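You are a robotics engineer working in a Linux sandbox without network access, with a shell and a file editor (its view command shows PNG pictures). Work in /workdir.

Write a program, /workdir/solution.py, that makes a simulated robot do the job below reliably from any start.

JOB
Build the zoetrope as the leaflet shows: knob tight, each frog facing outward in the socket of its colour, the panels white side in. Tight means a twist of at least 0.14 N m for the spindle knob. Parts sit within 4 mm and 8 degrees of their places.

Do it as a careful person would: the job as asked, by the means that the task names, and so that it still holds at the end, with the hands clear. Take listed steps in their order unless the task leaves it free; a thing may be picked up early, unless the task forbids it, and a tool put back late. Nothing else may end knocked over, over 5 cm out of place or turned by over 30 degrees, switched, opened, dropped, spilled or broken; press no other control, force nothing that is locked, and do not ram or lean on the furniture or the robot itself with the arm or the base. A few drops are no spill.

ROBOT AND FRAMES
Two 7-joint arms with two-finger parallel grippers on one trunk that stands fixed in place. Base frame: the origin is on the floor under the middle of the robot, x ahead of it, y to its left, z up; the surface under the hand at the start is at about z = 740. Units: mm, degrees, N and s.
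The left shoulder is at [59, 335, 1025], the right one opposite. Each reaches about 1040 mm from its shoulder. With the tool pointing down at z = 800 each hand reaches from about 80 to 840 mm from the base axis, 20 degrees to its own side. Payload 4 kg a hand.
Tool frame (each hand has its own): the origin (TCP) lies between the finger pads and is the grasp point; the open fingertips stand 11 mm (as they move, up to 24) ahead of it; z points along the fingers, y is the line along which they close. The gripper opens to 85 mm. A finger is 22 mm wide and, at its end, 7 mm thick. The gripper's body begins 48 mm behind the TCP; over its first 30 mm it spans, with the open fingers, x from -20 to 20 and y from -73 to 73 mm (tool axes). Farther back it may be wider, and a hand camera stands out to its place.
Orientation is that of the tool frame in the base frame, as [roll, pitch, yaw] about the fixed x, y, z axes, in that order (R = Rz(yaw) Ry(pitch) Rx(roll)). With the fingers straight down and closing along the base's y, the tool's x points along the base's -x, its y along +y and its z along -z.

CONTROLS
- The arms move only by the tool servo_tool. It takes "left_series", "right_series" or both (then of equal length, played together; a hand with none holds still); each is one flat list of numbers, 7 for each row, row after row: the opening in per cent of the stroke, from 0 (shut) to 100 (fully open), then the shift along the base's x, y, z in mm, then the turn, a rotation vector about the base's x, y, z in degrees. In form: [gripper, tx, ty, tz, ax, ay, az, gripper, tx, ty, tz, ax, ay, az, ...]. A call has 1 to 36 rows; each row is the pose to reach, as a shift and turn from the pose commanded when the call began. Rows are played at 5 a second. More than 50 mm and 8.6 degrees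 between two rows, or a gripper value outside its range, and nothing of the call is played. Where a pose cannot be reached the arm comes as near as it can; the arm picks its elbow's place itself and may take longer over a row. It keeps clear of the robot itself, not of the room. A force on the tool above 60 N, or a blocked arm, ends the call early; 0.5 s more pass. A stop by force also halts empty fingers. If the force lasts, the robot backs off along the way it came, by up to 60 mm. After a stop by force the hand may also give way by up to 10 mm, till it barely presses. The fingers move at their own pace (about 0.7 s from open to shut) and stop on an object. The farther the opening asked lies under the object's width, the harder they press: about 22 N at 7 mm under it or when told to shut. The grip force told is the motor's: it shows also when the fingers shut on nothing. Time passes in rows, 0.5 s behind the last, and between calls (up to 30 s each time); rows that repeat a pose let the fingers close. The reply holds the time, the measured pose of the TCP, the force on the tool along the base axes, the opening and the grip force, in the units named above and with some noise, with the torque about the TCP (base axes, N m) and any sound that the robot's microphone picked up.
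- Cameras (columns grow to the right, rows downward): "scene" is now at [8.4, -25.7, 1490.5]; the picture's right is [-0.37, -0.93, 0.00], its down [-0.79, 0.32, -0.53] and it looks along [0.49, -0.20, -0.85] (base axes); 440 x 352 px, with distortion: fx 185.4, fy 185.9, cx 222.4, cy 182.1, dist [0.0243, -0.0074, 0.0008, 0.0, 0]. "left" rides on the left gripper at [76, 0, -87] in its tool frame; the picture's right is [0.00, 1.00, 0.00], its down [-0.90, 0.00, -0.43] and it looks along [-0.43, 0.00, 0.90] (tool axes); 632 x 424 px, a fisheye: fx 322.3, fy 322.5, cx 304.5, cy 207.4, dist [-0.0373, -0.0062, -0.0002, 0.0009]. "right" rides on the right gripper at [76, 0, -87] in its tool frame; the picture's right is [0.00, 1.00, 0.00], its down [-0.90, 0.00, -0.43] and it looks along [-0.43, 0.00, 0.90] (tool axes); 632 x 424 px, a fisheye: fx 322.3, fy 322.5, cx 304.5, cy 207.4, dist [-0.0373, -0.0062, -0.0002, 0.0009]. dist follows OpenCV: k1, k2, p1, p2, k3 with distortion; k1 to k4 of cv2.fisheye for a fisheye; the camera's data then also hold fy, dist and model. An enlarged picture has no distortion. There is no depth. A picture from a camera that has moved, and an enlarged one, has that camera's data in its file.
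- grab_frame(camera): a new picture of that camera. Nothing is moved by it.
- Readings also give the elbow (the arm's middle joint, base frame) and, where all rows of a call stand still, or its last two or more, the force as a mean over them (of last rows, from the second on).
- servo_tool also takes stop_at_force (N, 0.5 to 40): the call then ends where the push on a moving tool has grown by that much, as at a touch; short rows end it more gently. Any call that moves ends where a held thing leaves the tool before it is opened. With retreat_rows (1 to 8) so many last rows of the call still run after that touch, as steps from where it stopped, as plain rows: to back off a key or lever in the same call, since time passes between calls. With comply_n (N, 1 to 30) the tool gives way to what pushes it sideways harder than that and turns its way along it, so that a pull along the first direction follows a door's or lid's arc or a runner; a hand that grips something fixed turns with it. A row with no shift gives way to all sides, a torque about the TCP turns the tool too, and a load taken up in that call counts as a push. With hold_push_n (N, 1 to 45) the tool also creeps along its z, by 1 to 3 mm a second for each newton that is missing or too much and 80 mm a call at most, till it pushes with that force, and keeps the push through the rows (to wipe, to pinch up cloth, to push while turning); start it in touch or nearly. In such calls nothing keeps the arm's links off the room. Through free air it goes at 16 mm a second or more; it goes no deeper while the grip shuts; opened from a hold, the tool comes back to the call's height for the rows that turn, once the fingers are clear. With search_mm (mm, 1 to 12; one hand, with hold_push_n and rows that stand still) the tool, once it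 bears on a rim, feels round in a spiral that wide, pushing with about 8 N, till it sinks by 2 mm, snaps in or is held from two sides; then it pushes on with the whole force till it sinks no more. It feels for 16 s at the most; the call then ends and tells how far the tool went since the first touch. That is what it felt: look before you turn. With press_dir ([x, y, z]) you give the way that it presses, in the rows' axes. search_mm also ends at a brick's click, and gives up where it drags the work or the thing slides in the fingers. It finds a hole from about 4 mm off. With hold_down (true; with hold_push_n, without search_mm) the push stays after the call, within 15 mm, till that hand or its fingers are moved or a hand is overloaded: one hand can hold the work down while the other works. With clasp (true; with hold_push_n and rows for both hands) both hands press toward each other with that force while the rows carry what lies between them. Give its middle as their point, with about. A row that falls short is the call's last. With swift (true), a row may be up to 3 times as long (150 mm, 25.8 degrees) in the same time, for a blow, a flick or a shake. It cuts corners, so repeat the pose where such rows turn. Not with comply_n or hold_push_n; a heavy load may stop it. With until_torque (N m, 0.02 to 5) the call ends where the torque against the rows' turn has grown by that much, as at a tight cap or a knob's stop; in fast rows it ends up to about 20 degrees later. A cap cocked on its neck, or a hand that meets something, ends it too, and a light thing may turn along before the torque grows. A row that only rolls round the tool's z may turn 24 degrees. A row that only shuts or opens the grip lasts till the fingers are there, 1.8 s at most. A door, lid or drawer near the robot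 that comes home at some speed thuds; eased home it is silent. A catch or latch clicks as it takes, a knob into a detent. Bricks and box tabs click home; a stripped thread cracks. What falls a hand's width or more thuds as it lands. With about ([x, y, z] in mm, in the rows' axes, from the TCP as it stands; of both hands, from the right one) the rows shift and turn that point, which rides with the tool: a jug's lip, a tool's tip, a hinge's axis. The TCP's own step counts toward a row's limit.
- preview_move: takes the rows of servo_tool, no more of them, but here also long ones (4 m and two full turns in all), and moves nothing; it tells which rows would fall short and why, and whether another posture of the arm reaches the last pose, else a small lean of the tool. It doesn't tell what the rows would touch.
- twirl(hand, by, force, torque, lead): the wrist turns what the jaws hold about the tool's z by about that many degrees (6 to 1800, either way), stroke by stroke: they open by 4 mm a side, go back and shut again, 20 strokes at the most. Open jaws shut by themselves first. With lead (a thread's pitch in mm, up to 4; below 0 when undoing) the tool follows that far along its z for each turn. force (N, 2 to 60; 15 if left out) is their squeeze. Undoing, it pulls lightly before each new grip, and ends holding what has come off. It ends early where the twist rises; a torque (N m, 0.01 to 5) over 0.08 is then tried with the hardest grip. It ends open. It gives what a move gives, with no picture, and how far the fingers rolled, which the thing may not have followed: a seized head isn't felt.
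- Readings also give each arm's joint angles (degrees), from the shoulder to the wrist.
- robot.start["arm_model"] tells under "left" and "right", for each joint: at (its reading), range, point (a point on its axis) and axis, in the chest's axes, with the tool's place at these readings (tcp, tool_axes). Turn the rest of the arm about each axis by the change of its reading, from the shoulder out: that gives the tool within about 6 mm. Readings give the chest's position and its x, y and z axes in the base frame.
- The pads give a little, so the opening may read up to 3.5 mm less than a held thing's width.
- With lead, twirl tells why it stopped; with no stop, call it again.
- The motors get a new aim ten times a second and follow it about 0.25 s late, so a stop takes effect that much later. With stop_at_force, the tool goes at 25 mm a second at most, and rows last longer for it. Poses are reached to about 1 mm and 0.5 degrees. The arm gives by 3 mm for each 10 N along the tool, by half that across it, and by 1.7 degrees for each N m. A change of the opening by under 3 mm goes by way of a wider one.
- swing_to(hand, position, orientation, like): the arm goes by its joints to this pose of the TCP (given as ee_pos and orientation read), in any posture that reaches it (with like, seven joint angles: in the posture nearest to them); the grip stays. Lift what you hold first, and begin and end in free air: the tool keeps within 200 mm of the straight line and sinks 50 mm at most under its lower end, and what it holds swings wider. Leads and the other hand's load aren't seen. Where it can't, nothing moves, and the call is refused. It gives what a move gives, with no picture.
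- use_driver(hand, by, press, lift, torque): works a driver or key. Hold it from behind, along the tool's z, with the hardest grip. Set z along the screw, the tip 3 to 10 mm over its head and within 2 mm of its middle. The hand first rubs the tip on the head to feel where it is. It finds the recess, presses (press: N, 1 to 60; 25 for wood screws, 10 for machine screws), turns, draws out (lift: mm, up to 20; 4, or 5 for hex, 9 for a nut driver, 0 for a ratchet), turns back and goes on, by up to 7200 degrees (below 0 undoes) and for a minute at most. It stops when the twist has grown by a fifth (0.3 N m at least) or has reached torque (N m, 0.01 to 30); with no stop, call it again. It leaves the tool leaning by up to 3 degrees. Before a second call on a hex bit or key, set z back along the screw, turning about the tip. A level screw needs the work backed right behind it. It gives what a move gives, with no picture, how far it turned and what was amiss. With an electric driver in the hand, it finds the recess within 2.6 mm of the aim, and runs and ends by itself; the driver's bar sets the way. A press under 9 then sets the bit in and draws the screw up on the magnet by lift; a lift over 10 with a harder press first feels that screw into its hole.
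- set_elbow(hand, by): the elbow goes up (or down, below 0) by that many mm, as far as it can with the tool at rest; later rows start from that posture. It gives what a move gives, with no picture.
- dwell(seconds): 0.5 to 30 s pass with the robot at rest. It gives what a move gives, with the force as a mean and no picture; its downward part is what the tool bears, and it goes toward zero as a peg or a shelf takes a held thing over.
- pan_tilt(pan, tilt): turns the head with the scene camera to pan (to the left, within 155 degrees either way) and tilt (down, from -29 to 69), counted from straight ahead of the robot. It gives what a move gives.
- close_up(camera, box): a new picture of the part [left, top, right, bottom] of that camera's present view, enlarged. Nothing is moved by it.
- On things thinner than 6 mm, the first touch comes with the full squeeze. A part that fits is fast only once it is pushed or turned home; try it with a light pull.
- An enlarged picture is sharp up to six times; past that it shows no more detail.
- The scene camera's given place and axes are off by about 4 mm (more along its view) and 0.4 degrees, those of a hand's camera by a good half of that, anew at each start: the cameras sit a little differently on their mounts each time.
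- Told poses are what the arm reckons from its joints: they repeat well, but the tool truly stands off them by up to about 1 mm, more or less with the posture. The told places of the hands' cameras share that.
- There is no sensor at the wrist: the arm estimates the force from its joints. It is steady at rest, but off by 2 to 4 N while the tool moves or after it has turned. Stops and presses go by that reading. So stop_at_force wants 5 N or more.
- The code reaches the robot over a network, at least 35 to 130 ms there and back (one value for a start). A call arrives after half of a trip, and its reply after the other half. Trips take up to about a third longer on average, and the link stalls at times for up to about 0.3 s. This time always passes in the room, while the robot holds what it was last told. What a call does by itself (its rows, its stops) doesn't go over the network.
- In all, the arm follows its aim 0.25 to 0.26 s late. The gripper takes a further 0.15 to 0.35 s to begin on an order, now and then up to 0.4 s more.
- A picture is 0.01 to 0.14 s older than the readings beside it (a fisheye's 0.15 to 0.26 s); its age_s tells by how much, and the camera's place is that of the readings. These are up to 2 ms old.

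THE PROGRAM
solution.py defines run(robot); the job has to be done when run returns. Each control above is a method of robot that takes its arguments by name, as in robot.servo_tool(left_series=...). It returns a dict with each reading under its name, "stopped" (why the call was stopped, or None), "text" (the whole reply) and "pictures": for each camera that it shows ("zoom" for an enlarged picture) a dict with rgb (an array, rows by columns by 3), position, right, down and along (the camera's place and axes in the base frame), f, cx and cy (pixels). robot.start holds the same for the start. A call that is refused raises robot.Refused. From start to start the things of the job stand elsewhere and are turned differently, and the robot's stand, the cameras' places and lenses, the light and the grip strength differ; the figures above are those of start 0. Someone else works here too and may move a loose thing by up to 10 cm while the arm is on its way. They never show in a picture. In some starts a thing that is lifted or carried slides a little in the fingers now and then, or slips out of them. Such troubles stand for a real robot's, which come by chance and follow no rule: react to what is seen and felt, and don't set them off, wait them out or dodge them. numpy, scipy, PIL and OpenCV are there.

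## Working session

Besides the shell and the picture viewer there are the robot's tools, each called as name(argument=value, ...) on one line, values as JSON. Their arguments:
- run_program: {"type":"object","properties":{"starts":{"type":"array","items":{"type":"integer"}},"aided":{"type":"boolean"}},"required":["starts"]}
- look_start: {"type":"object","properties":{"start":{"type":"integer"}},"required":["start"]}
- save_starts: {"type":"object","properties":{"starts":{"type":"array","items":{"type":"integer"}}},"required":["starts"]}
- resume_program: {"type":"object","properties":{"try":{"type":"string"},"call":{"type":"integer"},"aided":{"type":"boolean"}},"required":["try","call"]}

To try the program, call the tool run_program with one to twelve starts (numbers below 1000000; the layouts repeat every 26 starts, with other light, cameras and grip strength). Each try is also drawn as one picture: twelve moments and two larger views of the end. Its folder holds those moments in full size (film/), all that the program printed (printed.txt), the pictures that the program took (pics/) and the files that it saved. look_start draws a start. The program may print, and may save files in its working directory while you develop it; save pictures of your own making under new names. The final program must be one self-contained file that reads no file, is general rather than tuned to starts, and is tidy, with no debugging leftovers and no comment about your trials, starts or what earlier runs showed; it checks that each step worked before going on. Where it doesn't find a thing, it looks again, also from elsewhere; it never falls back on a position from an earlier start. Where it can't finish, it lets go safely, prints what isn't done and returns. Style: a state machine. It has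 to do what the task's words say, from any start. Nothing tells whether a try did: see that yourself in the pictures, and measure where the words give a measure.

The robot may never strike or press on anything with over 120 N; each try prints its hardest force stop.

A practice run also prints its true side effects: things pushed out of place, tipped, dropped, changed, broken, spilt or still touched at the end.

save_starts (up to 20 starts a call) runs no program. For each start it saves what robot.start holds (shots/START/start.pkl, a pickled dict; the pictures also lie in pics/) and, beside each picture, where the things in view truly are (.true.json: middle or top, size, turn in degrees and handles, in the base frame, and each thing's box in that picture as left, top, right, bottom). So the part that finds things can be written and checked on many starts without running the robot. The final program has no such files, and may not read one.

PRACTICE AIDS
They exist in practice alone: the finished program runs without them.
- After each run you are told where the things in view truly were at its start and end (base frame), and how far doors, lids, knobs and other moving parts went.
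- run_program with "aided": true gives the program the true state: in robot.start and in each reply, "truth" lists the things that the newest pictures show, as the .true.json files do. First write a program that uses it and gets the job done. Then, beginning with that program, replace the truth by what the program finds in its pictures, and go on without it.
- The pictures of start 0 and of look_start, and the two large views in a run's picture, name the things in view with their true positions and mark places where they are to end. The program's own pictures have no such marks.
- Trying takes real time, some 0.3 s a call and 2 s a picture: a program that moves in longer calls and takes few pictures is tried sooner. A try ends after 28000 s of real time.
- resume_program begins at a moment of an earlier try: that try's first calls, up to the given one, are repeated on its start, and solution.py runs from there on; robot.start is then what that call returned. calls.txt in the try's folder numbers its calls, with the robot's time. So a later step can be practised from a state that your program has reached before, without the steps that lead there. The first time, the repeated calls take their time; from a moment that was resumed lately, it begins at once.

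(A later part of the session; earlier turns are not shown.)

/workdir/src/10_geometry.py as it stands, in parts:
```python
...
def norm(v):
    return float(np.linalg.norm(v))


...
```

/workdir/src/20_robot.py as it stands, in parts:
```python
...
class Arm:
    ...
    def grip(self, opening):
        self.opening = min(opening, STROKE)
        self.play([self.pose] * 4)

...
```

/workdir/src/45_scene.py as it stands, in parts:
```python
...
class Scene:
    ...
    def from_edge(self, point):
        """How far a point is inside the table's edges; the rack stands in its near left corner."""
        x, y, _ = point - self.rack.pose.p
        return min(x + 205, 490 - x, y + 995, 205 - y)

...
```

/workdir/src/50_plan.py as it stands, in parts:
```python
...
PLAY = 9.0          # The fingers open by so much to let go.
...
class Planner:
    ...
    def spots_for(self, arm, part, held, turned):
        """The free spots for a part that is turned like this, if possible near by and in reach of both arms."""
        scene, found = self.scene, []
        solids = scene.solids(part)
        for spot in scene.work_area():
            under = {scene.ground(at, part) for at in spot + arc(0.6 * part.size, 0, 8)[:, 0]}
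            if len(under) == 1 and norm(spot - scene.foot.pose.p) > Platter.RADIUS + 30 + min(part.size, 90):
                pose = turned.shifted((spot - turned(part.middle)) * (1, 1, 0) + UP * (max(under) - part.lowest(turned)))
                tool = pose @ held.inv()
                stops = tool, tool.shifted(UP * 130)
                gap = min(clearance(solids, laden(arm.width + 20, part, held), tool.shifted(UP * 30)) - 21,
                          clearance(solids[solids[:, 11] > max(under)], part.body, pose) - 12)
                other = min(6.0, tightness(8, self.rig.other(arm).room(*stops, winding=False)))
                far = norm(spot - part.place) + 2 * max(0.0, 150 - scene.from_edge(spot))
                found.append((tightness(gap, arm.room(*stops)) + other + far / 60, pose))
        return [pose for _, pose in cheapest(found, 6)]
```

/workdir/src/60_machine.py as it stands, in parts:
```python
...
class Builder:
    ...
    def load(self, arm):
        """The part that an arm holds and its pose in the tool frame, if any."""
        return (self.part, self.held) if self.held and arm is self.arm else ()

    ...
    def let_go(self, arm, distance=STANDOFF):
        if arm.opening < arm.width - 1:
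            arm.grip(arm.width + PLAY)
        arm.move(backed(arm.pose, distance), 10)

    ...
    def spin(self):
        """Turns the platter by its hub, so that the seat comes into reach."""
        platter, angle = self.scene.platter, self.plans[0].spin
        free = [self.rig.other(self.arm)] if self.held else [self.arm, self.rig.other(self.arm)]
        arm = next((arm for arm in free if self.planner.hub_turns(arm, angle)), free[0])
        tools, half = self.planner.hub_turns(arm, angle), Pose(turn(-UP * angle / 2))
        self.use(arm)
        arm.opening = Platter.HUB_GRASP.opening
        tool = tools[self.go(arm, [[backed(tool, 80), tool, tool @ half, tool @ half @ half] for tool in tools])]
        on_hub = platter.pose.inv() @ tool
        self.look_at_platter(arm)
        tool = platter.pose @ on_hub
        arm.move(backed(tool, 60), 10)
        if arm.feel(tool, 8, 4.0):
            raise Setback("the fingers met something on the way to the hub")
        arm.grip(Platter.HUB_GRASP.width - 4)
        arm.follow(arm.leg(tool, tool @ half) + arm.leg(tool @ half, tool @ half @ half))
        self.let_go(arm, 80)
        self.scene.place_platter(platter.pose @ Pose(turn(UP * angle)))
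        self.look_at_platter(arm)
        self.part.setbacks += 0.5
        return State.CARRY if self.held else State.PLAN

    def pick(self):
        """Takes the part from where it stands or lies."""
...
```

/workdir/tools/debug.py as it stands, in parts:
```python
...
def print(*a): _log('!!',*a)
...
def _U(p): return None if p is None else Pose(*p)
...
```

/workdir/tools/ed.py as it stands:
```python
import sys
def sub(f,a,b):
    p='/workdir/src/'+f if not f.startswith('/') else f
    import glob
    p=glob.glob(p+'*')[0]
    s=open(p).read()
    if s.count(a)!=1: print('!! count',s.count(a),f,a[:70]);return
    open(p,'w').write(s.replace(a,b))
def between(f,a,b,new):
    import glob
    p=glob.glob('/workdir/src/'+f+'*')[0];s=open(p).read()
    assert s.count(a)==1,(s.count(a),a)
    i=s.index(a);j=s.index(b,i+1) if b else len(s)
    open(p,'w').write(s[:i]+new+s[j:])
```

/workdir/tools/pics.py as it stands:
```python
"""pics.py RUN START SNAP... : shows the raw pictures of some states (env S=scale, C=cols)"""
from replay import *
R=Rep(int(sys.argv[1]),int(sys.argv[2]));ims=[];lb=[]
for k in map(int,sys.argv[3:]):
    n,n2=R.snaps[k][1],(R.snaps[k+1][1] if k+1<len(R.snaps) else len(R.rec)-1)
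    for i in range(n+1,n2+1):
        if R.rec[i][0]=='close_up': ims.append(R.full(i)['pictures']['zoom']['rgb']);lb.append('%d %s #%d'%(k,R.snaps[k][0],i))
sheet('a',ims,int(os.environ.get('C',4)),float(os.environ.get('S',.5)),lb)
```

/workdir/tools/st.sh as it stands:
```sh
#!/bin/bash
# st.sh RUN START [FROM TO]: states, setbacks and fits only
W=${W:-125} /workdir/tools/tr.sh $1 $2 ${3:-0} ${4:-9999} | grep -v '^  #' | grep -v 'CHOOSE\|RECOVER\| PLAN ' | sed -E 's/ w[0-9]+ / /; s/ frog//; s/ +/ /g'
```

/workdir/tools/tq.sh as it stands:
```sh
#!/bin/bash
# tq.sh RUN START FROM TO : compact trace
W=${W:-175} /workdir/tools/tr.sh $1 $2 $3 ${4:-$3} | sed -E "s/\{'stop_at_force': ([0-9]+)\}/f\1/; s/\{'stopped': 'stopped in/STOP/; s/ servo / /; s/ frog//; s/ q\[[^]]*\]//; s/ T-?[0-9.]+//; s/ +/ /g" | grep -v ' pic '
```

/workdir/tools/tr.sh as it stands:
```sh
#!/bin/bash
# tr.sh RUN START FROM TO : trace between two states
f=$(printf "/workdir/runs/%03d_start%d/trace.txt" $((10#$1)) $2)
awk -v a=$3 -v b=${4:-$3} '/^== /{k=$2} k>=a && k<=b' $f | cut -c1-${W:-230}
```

View /workdir/pics/a.png

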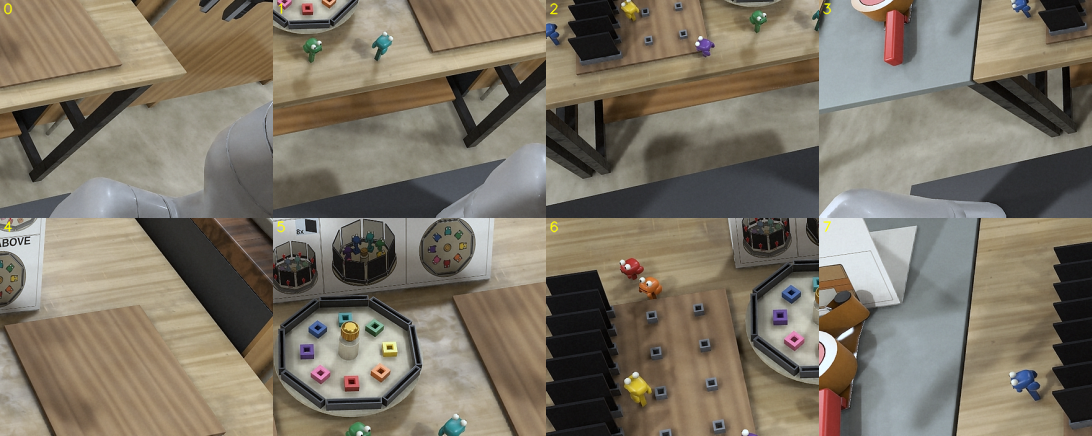

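```bash
cd /workdir/tools; ./tq.sh 25 91 3 8 | cut -c1-190; python3 replay.py 25 91 3 5 6 8 2>&1 | grep -v 'platter \[\|refit'
```

```text
== 3 LOCATE blue left t58.2 w117 [606.1 117.4 740.0] y123.0 t0.0 m0.87 
 #34 t70.8 l [521.9,93.6,935.1] [-179.8,-0.3,45.1] F[2.3,0.7,2.7] w85.2 
 #36 t72.4 l [582.0,34.8,935.3] [179.9,0.2,45.1] F[2.3,0.1,3.3] w85.2 
== 4 PLAN blue left t72.4 w138 [606.3 115.9 740.0] y123.1 t0.0 m0.95 
== 5 PICK blue left t72.4 w138 [606.3 115.9 740.0] y123.1 t0.0 m0.95 c30.0 stNone spin0.0
 #39 t80.7 l [607.8,113.5,848.8] [-179.8,0.0,-57.0] F[2.2,1.2,3.3] w85.2 
 #40 t82.8 l [607.9,113.5,849.0] [-179.7,0.0,-57.0] F[2.3,1.1,3.1] w43.2 
 refit m1.06 d[-1.1 -0.3 -0. ] r[-0.1 -0. -0. ] tip [-1.1 -0.2 -0. ]
 #42 t84.5 l [607.6,114.2,834.1] [179.6,0.0,-56.9] F[1.8,0.3,3.0] w43.2 
 #43 t86.8 l [607.9,114.3,804.3] [-179.8,0.0,-56.9] F[-0.4,0.7,0.8] w43.2 f8 
 #44 t88.0 l [607.4,114.5,799.3] [179.8,-0.3,-57.0] F[0.3,-0.1,-0.6] w43.2 f8 
 #45 t89.9 l [607.5,114.9,799.2] [179.9,-0.3,-56.9] F[0.0,-0.4,-1.1] w28.5 
 #46 t91.6 l [607.6,114.5,819.5] [179.9,-0.4,-56.9] F[0.5,0.2,-0.5] w28.5 f20 
== 6 SET_ASIDE blue left t91.6 w157 [605.9 116.9 740.0] y123.2 t0.1 m0.95 
 #48 t96.2 l [449.7,216.6,849.7] [179.7,0.0,-56.9] F[0.3,0.3,-0.6] w28.5 
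 refit m0.87 d[ 0.4 -0.3 -0.3] r[-0. -0. 0.3] tip [ 0.4 -0.3 -0.3]
 #50 t100.0 l [450.4,217.3,839.3] [-179.9,-0.4,-56.4] F[0.4,-0.3,-0.2] w28.5 
 #51 t104.9 l [450.2,216.9,810.0] [-179.9,-0.4,-56.4] F[-0.1,0.1,0.6] w28.5 f6 STOP row 22 (left ha
 #52 t106.7 l [450.3,217.0,810.0] [-179.9,-0.4,-56.9] F[0.3,0.2,0.7] w37.5 
 #53 t108.6 l [450.1,217.3,859.9] [-179.9,-0.5,-56.9] F[-0.5,-0.4,-0.1] w37.5 
== 7 CHOOSE blue left t108.6 w184 [449.4 218.8 751.2] y123.3 t0.1 m0.95 
== 8 LOCATE teal left t108.6 w184 [429.6 -20.4 740.0] y28.7 t0.0 m0.85 
 #55 t111.0 l [423.1,66.4,941.2] [-179.8,0.2,-56.8] F[0.0,0.4,0.6] w37.5 
 #57 t112.6 l [354.0,20.8,942.0] [-179.8,0.1,-56.8] F[0.0,0.0,0.6] w37.5 
3 LOCATE -> State.PLAN [606.3 115.9 740.0] y123.1 t0.0
5 PICK -> State.SET_ASIDE [605.9 116.9 740.0] y123.2 t0.1
6 SET_ASIDE -> State.CHOOSE [449.4 218.8 751.2] y123.3 t0.1
8 LOCATE -> State.PLAN [429.9 -19.1 740.0] y27.9 t0.0
```

View /workdir/pics/a.png

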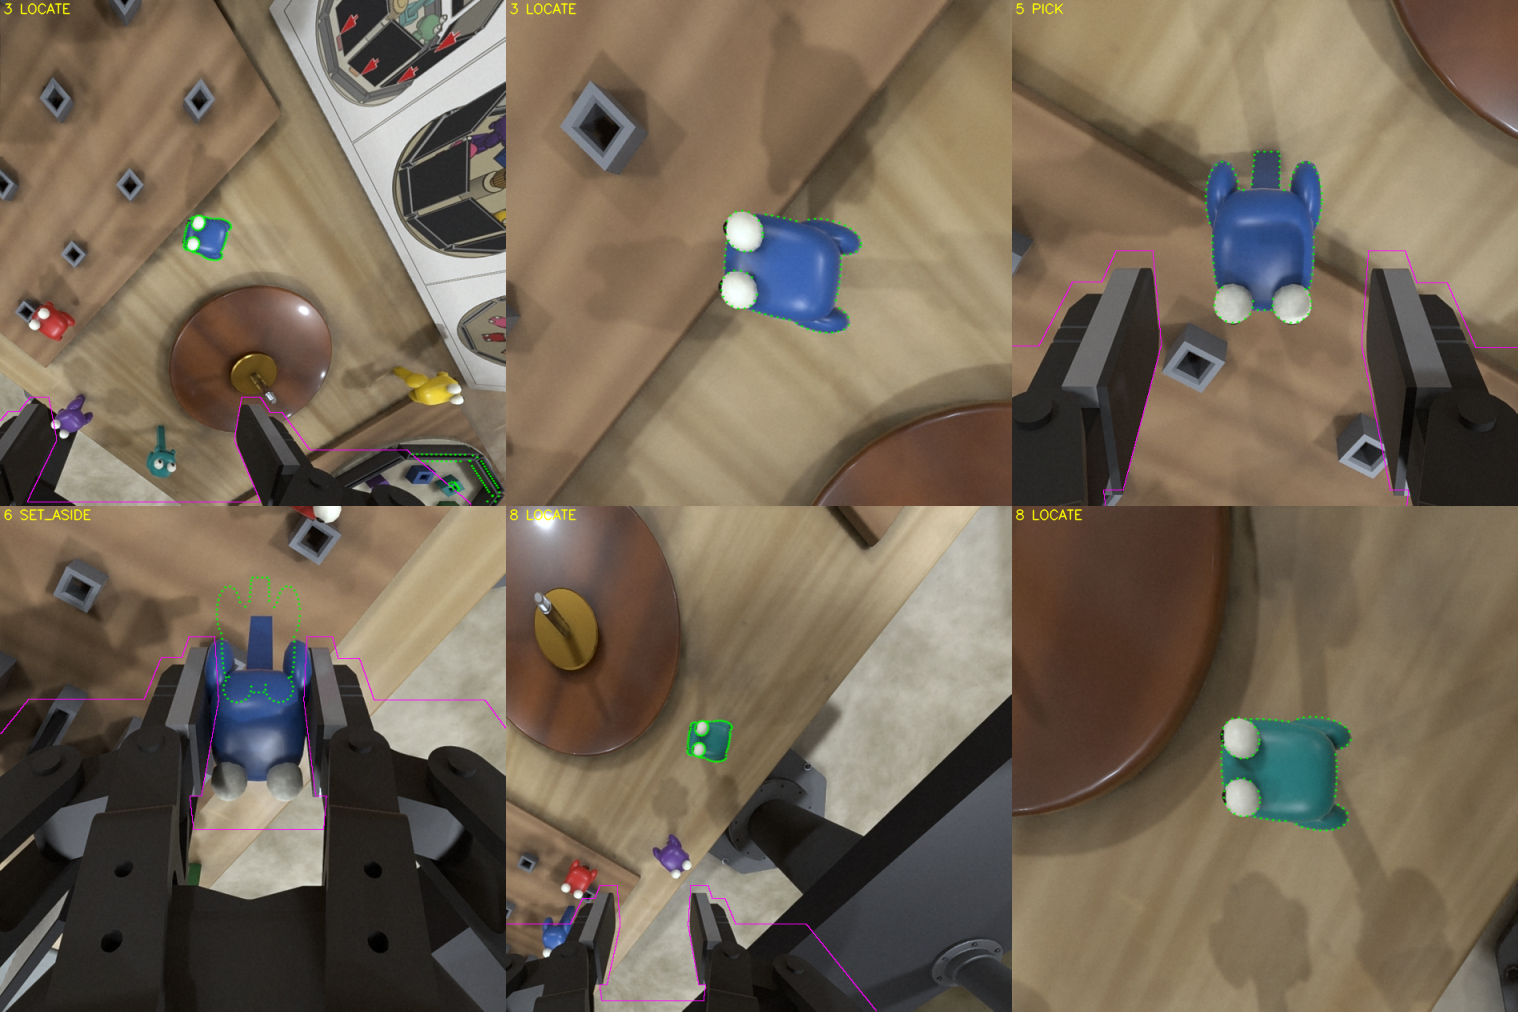

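```bash
cd /workdir/tools; ./tq.sh 25 91 10 13 | cut -c1-190; C=3 S=.6 python3 pics.py 25 91 11 13
```

```text
== 10 PICK teal left t112.6 w202 [429.9 -19.1 740.0] y27.9 t0.0 m0.91 c30.0 stNone spin0.0
 #60 t120.4 l [428.1,-20.1,853.8] [179.5,-0.2,-152.1] F[-1.7,0.2,-2.0] w37.5 
 #61 t122.2 l [428.1,-20.1,853.9] [179.5,-0.2,-152.1] F[-1.6,0.1,-2.1] w43.5 
 refit m1.01 d[-0.4 -0.7 0. ] r[-0.2 -0.1 -0.1] tip [-0.5 -0.4 0. ]
 #63 t124.0 l [428.6,-21.2,839.7] [179.8,0.2,-152.1] F[-0.7,0.0,-1.5] w43.5 
 #64 t126.3 l [429.0,-19.7,809.4] [179.8,0.2,-152.1] F[-1.5,-1.2,-0.2] w43.5 f8 
 #65 t127.5 l [428.9,-20.8,804.1] [179.8,0.2,-151.5] F[0.8,0.7,0.1] w43.5 f8 
 #66 t129.5 l [429.0,-20.9,804.4] [179.8,0.2,-151.5] F[0.8,0.7,0.1] w28.5 
 #67 t131.2 l [428.2,-20.7,823.8] [179.8,0.2,-151.5] F[-0.5,0.4,0.3] w28.5 f20 
== 11 SET_ASIDE teal left t131.2 w216 [430.5 -19.3 740.0] y28.0 t0.2 m0.91 
 #69 t137.1 l [426.9,-241.2,855.9] [-179.7,-0.3,-151.6] F[0.2,-0.2,-0.5] w28.5 
 refit m0.96 d[-0.4 0.1 -0.4] r[-0.3 0.2 0.3] tip [-0.2 0.4 -0.4]
 #71 t138.9 l [425.5,-242.4,844.9] [-179.9,0.6,-151.6] F[-0.5,-0.2,-0.5] w28.5 
 #72 t144.3 l [426.5,-242.8,815.3] [-179.5,0.3,-151.1] F[-0.6,-0.3,0.8] w28.5 f6 STOP row 23 (left h
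 #73 t146.1 l [425.5,-242.5,815.5] [-179.5,0.3,-151.1] F[0.3,-0.1,0.3] w37.5 
 #74 t148.0 l [425.6,-242.0,865.7] [-179.5,0.3,-151.1] F[0.8,-0.7,-0.7] w37.5 {'heard': 'thud,thud'}
== 12 CHOOSE teal left t148.0 w239 [428.7 -241.8 751.3] y28.6 t0.2 m0.91 
== 13 LOCATE platter right t148.0 w239 [577.8 -342.8 751.0] y180.0 t0.0 m0.00 
 #75 t153.9 l [295.3,420.3,1070.5] [179.7,-0.2,13.1] F[2.7,0.7,2.2] w37.5 
 #76 t156.2 l [269.6,550.3,1109.3] [179.7,-0.1,44.9] F[2.4,0.6,2.4] w37.5 
 #78 t161.0 r [478.1,2.9,936.0] [-179.9,0.0,-45.2] F[-2.6,-2.3,-5.7] w85.2 
 #80 t162.6 r [538.9,62.3,934.9] [-180.0,0.0,-45.2] F[-1.8,-3.4,-5.9] w85.2 
 foot [562.2 -20.9 740.9] y0.0 t0.0
 #83 t169.0 r [553.8,-259.6,944.8] [-179.8,0.0,-45.2] F[-1.3,-1.1,-5.1] w85.2 
 #85 t170.6 r [494.7,-318.6,944.2] [-179.9,0.0,-45.3] F[0.2,-1.9,-6.7] w85.2 
 refit m0.83 d[-0.3 0.3 -1. ] r[-0.2 0.2 -0. ] tip [-0.3 0.2 -1. ]
 refit m0.84 d[-0.4 0.2 -1. ] r[-0. -0.2 -0. ] tip [-0.3 0.2 -1. ]
```

View /workdir/pics/a.png

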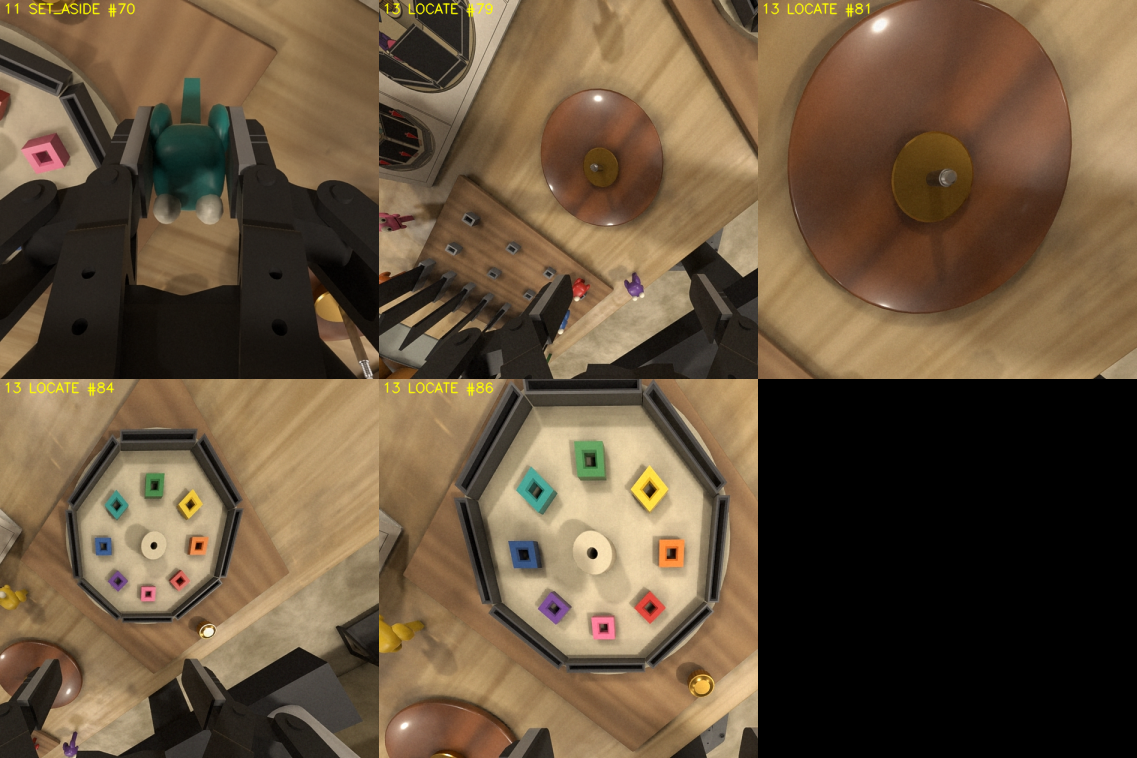

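```bash
cd /workdir/tools; cat > /tmp/e.py <<'E'
from replay import *; import lib; from lib import _pp,_U; lib._log=lambda *a:None
rows=[]
for d in sorted(glob.glob('/workdir/runs/02[2345]_start*')):
    run,st=int(d.split('/')[-1][:3]),int(d.split('start')[-1])
    D=pickle.load(open(d+'/rec.pkl','rb'));sn=next(s for n,_,s in D['snaps'] if n=='CHOOSE')['things']
    bo,ra,pl,fo,le=(_U(sn[k][0]) for k in ("platter's board",'rack','platter','foot','leaflet'))
    rows.append((st%26,st,'board-rack %s y%.1f | rack %s y%.1f | platter-board %s foot-rack %s'%(np.round((bo.p-ra.p)[:2]),bo.yaw,np.round(ra.p[:2]),ra.yaw,np.round((pl.p-bo.p)[:2]),np.round((fo.p-ra.p)[:2]))))
for r in sorted(rows): print(*r)
E
PYTHONPATH=$PYTHONPATH:. timeout 570 python3 /tmp/e.py
```

```text
0 78 board-rack [  -4. -705.] y-0.1 | rack [505. 160.] y0.0 | platter-board [ 93. -72.] foot-rack [ -48. -411.]
1 1 board-rack [  -6. -710.] y-2.3 | rack [554. 308.] y0.3 | platter-board [24. -8.] foot-rack [  17. -402.]
1 79 board-rack [  -3. -712.] y-2.1 | rack [555. 310.] y0.2 | platter-board [22. -9.] foot-rack [  18. -403.]
2 54 board-rack [  -9. -708.] y2.4 | rack [405. 261.] y-0.2 | platter-board [ 64. -81.] foot-rack [  31. -401.]
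2 80 board-rack [ -10. -699.] y2.5 | rack [405. 259.] y-0.5 | platter-board [ 62. -86.] foot-rack [  29. -399.]
3 81 board-rack [  -6. -709.] y4.8 | rack [554. 260.] y-0.1 | platter-board [ 75. -99.] foot-rack [  22. -425.]
4 4 board-rack [  -5. -693.] y0.1 | rack [556. 361.] y-0.4 | platter-board [ 36. -47.] foot-rack [  24. -381.]
4 82 board-rack [  -1. -688.] y0.3 | rack [554. 359.] y-0.1 | platter-board [ 35. -54.] foot-rack [  21. -388.]
5 5 board-rack [  -9. -736.] y3.3 | rack [455. 159.] y-0.1 | platter-board [104. -78.] foot-rack [  49. -392.]
5 83 board-rack [ -12. -740.] y2.9 | rack [455. 161.] y-0.0 | platter-board [105. -80.] foot-rack [  50. -394.]
6 58 board-rack [   6. -692.] y0.2 | rack [494. 362.] y-0.1 | platter-board [ 89. -91.] foot-rack [  25. -386.]
6 84 board-rack [  -2. -691.] y-2.0 | rack [505. 360.] y-0.2 | platter-board [ 83. -85.] foot-rack [   8. -395.]
7 59 board-rack [  -5. -698.] y3.2 | rack [405. 254.] y2.0 | platter-board [-30. -87.] foot-rack [  56. -376.]
7 85 board-rack [  -2. -699.] y3.2 | rack [403. 254.] y2.0 | platter-board [-32. -89.] foot-rack [  59. -375.]
8 86 board-rack [  -2. -677.] y-1.6 | rack [483. 183.] y-3.1 | platter-board [ 11. -70.] foot-rack [ -78. -393.]
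9 61 board-rack [  -1. -698.] y3.9 | rack [494. 298.] y-0.2 | platter-board [ -9. -91.] foot-rack [ -16. -392.]
9 87 board-rack [  -9. -699.] y3.5 | rack [495. 300.] y-0.2 | platter-board [-10. -91.] foot-rack [ -15. -378.]
10 10 board-rack [   1. -714.] y-2.0 | rack [455. 161.] y-0.1 | platter-board [ 22. -86.] foot-rack [ -15. -407.]
10 88 board-rack [   3. -717.] y0.6 | rack [456. 160.] y0.0 | platter-board [ 22. -81.] foot-rack [ -15. -406.]
11 63 board-rack [  -6. -711.] y4.0 | rack [506. 210.] y-0.2 | platter-board [ 12. -64.] foot-rack [  -5. -432.]
11 89 board-rack [  -8. -707.] y5.3 | rack [502. 210.] y-0.0 | platter-board [ 18. -77.] foot-rack [  -1. -432.]
12 12 board-rack [  -9. -698.] y-1.7 | rack [555. 309.] y0.0 | platter-board [-16. -32.] foot-rack [  31. -394.]
12 90 board-rack [  -7. -697.] y-2.3 | rack [553. 308.] y0.9 | platter-board [-16. -32.] foot-rack [  32. -393.]
13 65 board-rack [ -11. -696.] y-0.2 | rack [557. 360.] y-0.1 | platter-board [30. -8.] foot-rack [   5. -383.]
13 91 board-rack [   5. -694.] y0.2 | rack [548. 360.] y0.0 | platter-board [25. -8.] foot-rack [  14. -381.]
14 66 board-rack [  -0. -704.] y0.4 | rack [510. 320.] y-0.7 | platter-board [-55. -75.] foot-rack [  34. -424.]
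14 92 board-rack [  -1. -705.] y-0.2 | rack [512. 321.] y-0.9 | platter-board [-52. -76.] foot-rack [  39. -418.]
15 93 board-rack [ -13. -722.] y-0.4 | rack [554. 160.] y-0.2 | platter-board [-15. -90.] foot-rack [  35. -361.]
16 16 board-rack [  -9. -730.] y-0.9 | rack [403. 160.] y0.4 | platter-board [-36. -81.] foot-rack [ -73. -395.]
16 94 board-rack [ -17. -731.] y-1.7 | rack [406. 161.] y-0.0 | platter-board [-35. -80.] foot-rack [ -74. -396.]
17 69 board-rack [ -25. -712.] y-0.1 | rack [455. 310.] y0.1 | platter-board [-0. 56.] foot-rack [ -88. -409.]
17 95 board-rack [ -26. -710.] y-0.1 | rack [455. 309.] y0.1 | platter-board [ 2. 56.] foot-rack [ -89. -408.]
18 18 board-rack [   2. -710.] y-1.9 | rack [504. 318.] y0.2 | platter-board [-77. -47.] foot-rack [  -4. -436.]
18 96 board-rack [   1. -709.] y-1.9 | rack [503. 318.] y0.2 | platter-board [-78. -45.] foot-rack [  -4. -435.]
19 71 board-rack [  -6. -744.] y1.9 | rack [439. 330.] y2.0 | platter-board [ 31. -96.] foot-rack [  31. -418.]
19 97 board-rack [  -8. -744.] y1.7 | rack [436. 329.] y2.0 | platter-board [ 30. -96.] foot-rack [  33. -417.]
20 20 board-rack [   8. -712.] y-5.3 | rack [384. 299.] y1.0 | platter-board [-21. -93.] foot-rack [  43. -409.]
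20 98 board-rack [  14. -708.] y-3.4 | rack [384. 300.] y0.8 | platter-board [-24. -95.] foot-rack [  44. -410.]
21 73 board-rack [ -11. -667.] y0.3 | rack [405. 260.] y-0.2 | platter-board [-21. -91.] foot-rack [  46. -401.]
21 99 board-rack [ -18. -671.] y-2.0 | rack [405. 259.] y-0.1 | platter-board [-21. -83.] foot-rack [  47. -403.]
22 74 board-rack [ -16. -695.] y-2.1 | rack [506. 309.] y-0.2 | platter-board [-64. -57.] foot-rack [  48. -423.]
22 100 board-rack [ -16. -693.] y0.1 | rack [505. 310.] y-0.2 | platter-board [-64. -65.] foot-rack [  48. -423.]
23 23 board-rack [  -5. -720.] y2.0 | rack [409. 275.] y-0.1 | platter-board [ 31. -76.] foot-rack [  -8. -426.]
23 101 board-rack [  -9. -721.] y-0.6 | rack [409. 274.] y-0.3 | platter-board [ 33. -76.] foot-rack [  -7. -424.]
24 24 board-rack [  -7. -694.] y1.8 | rack [455. 160.] y-0.1 | platter-board [-56. -30.] foot-rack [  59. -414.]
25 77 board-rack [ -19. -713.] y5.2 | rack [505. 361.] y-0.2 | platter-board [  64. -105.] foot-rack [ -68. -411.]
```

```bash
cd /workdir/tools; cat > /tmp/e.py <<'E'
from replay import *; import lib; from lib import _pp,_U; lib._log=lambda *a:None
for d in sorted(glob.glob('/workdir/runs/0[12]*_start*')):
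    run,st=int(d.split('/')[-1][:3]),int(d.split('start')[-1])
    try: D=pickle.load(open(d+'/rec.pkl','rb'))
    except Exception: continue
    S=D['snaps']
    for k,(n,i,s) in enumerate(S[:-1]):
        if n=='SET_ASIDE' and 'frog' in s['part'] and S[k+1][0]=='CHOOSE':
            p=_U(S[k+1][2]['things'][s['part']][0])
            if p.tilt>10: continue
            j=next((j for j in range(k+1,len(S)-1) if S[j][0]=='LOCATE' and S[j][2]['part']==s['part']),None)
            q=j and _U(S[j+1][2]['things'][s['part']][0])
            ra=_U(s['things']['rack'][0])
            print(run,st,k,s['part'][:6],'edge %.0f'%(p.p[0]-ra.p[0]+205),'tilt %.1f'%p.tilt,'tool %.0f'%_U(s['held']).tilt,'->',q and 'd%.0f t%.0f'%(norm(q.p-p.p),q.tilt))
E
PYTHONPATH=$PYTHONPATH:. timeout 570 python3 /tmp/e.py
```

```text
19 3 64 orange edge 285 tilt 0.6 tool 180 -> d2 t0
19 3 81 orange edge 106 tilt 1.0 tool 160 -> None
21 1 11 teal f edge 206 tilt 0.1 tool 180 -> None
21 18 14 blue f edge 87 tilt 0.2 tool 180 -> None
21 23 15 yellow edge 205 tilt 0.4 tool 180 -> None
21 24 7 red fr edge 205 tilt 0.3 tool 179 -> None
21 24 14 orange edge 125 tilt 0.2 tool 178 -> None
21 24 30 green  edge 265 tilt 0.2 tool 179 -> None
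21 24 37 teal f edge 146 tilt 0.3 tool 180 -> None
21 24 44 purple edge 85 tilt 0.4 tool 179 -> None
21 4 14 pink f edge 81 tilt 0.3 tool 175 -> None
21 5 8 red fr edge 205 tilt 0.2 tool 180 -> None
22 10 14 green  edge 205 tilt 0.1 tool 180 -> d1 t0
22 10 19 teal f edge 205 tilt 0.2 tool 180 -> d0 t0
22 20 44 yellow edge 211 tilt 0.2 tool 178 -> d4 t0
22 23 11 teal f edge 85 tilt 0.2 tool 180 -> None
23 54 18 pink f edge 125 tilt 0.2 tool 180 -> None
23 63 6 purple edge 83 tilt 0.4 tool 180 -> d33 t75
23 63 69 blue f edge 84 tilt 0.1 tool 180 -> d4 t0
23 65 6 blue f edge 107 tilt 0.2 tool 180 -> d3 t0
23 65 11 teal f edge 83 tilt 0.4 tool 180 -> d3 t0
23 71 6 green  edge 212 tilt 0.1 tool 180 -> d1 t0
24 83 24 purple edge 145 tilt 0.1 tool 180 -> d1 t0
24 85 49 orange edge 289 tilt 0.1 tool 178 -> d4 t0
24 88 14 green  edge 186 tilt 0.2 tool 180 -> d1 t0
24 88 19 teal f edge 265 tilt 0.1 tool 180 -> d1 t0
24 89 6 purple edge 204 tilt 0.2 tool 180 -> d1 t0
25 101 6 red fr edge 324 tilt 0.1 tool 180 -> d2 t0
25 101 16 teal f edge 125 tilt 0.3 tool 180 -> d2 t0
25 101 91 yellow edge 186 tilt 0.2 tool 150 -> d1 t0
25 91 6 blue f edge 106 tilt 0.1 tool 180 -> d1 t0
25 91 11 teal f edge 85 tilt 0.2 tool 180 -> None
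25 91 113 pink f edge 146 tilt 0.0 tool 150 -> d1 t0
25 92 284 pink f edge 274 tilt 0.2 tool 141 -> d2 t0
25 94 86 teal f edge 206 tilt 0.3 tool 169 -> d76 t79
25 97 6 green  edge 213 tilt 0.2 tool 180 -> d3 t0
```

```bash
cd /workdir/tools; cat > /tmp/p.py <<'E'
from ed import *
sub('50','''far = norm(spot - part.place) + 2 * max(0.0, 150 - scene.from_edge(spot))''','''far = norm(spot - part.place) + max(0.0, 200 - scene.from_edge(spot)) ** 2 / 12''')
sub('60','''        part.setbacks += 0.5
        self.let_go(arm)
''','''        part.setbacks += 0.5
        arm.grip(arm.width + PLAY * (2 if isinstance(part, Frog) else 1))
        self.let_go(arm)
''')
E
PYTHONPATH=$PYTHONPATH:. python3 /tmp/p.py; ./st.sh 25 96 18 52 | grep -v 'platter \[' | cut -c1-100;  python3 replay.py 25 96 22 30 33 35 38 2>&1 | grep -v 'platter \[\|refit'
```

```text
== 18 CARRY knob left t198.3 [332.4 -199.6 739.6] y-0.0 t0.1 m0.80 
!! test drop knob [496.5 -124.4 881.5] y-60.2 t179.9
!! carry: dropped
== 20 SEARCH knob left t206.0 None m0.00 
== 22 LOCATE knob right t254.7 [472.5 -140.8 794.7] y-21.0 t87.8 m0.74 
 refit m0.98 d[-0.8 1.2 0.2] r[0. 0. 0.] tip [-0.8 1.2 0.2]
 refit m0.49 d[-4.2 2.1 -2.2] r[-3.3 -2.2 1.2] tip [-3.6 1.2 -2.2]
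!! locate: the knob is not where it was
== 25 LOCATE knob right t271.9 [468.3 -151.2 778.1] y0.0 t0.0 m0.47 
 refit m0.96 d[ 0.2 0. -0. ] r[ 0. 0. -0.] tip [ 0.2 0. -0. ]
 refit m0.68 d[0.3 0.1 3.5] r[ 9.4 -17.3 -2.3] tip [5.3 2.7 4.5]
== 27 PICK knob right t275.1 [464.0 -163.9 792.6] y160.9 t92.1 m0.68 c51.3 stNone spin0.0
 refit m0.52 d[-0.7 1.4 -0. ] r[ 0. 0. -0.1] tip [-0.7 1.4 -0. ]
 refit m0.60 d[ 0.7 1.4 -2.5] r[-0.4 -3.2 -0.2] tip [ 0.8 1.4 -3.4]
== 28 SET_ASIDE knob right t299.2 [464.5 -165.4 792.6] y161.0 t92.1 m0.68 
== 30 LOCATE knob right t315.0 [381.3 -277.7 760.9] y160.9 t92.6 m0.68 
 refit m0.49 d[-0.1 -0.1 -0.1] r[-0.1 -0.7 1.2] tip [ 0.1 -0.1 -0.1]
!! locate: the knob is not where it was
== 33 LOCATE knob right t325.0 [380.5 -269.9 751.0] y0.0 t0.0 m0.39 
 refit m0.62 d[ 2.6 -0.4 5.3] r[ -2. -14. -6.] tip [ 6.6 -1.2 5.8]
== 35 PICK knob right t328.2 [383.2 -278.4 771.0] y-153.5 t92.7 m0.62 c36.6 stNone spin0.0
 refit m0.41 d[ 2.1 -2.1 0. ] r[-0. -0. 0.4] tip [ 2.1 -2. 0. ]
 refit m0.45 d[-2.4 -1.4 -1.2] r[ 1.3 -0.4 5. ] tip [-2.5 -0. -1. ]
!! pick: the knob is not where it was
== 38 LOCATE knob right t342.7 [383.2 -278.4 771.0] y-153.5 t92.7 m0.62 
 refit m0.58 d[-0.2 -0.1 -0. ] r[-0. 0.2 0.4] tip [-0.3 -0.1 -0. ]
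!! locate: the knob is not where it was
== 41 LOCATE knob right t353.1 [372.6 -279.4 769.1] y149.0 t70.7 m0.48 
 refit m0.57 d[0.6 0. 0.5] r[-11.7 11.5 -1. ] tip [-2.6 -3.3 1.2]
!! locate: the knob is not where it was
== 44 LOCATE knob right t363.4 [378.9 -268.6 751.0] y-0.0 t0.0 m0.40 
 refit m0.62 d[ 1.1 0. -0.4] r[-1.4 -2.6 -3.4] tip [ 1.8 -0.4 -0.4]
!! locate: the knob is not where it was
== 47 LOCATE knob right t372.8 [387.8 -258.8 763.5] y-40.8 t73.5 m0.54 
 refit m0.60 d[0. 0.6 0.8] r[-8.7 15.1 -0.2] tip [-4.3 -1.9 1.5]
== 49 PICK knob right t375.9 [379.3 -268.7 750.6] y0.0 t0.0 m0.66 c4.1 stNone spin0.0
 refit m0.42 d[ 1.5 -0.6 0. ] r[-0. 0. -0.] tip [ 1.6 -0.6 0. ]
 refit m0.47 d[-3.4 -0.6 7.5] r[-0.3 -2.4 -2.9] tip [-4.1 -0.5 7.5]
!! pick: the knob is not where it was
== 52 LOCATE knob right t386.8 [379.3 -268.7 750.6] y0.0 t0.0 m0.66 
 refit m0.64 d[0.7 0. 0.3] r[-0.4 1.2 -3.7] tip [ 0.4 -0.1 0.3]
!! locate: the knob is not where it was
!! locate: the knob is not where it was
22 LOCATE -> State.RECOVER [468.3 -151.2 778.1] y0.0 t0.0
!! locate: the knob is not where it was
30 LOCATE -> State.RECOVER [380.5 -269.9 751.0] y0.0 t0.0
33 LOCATE -> State.PLAN [383.2 -278.4 771.0] y-153.5 t92.7
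!! pick: the knob is not where it was
35 PICK -> State.RECOVER [383.2 -278.4 771.0] y-153.5 t92.7
!! locate: the knob is not where it was
38 LOCATE -> State.RECOVER [372.6 -279.4 769.1] y149.0 t70.7
```

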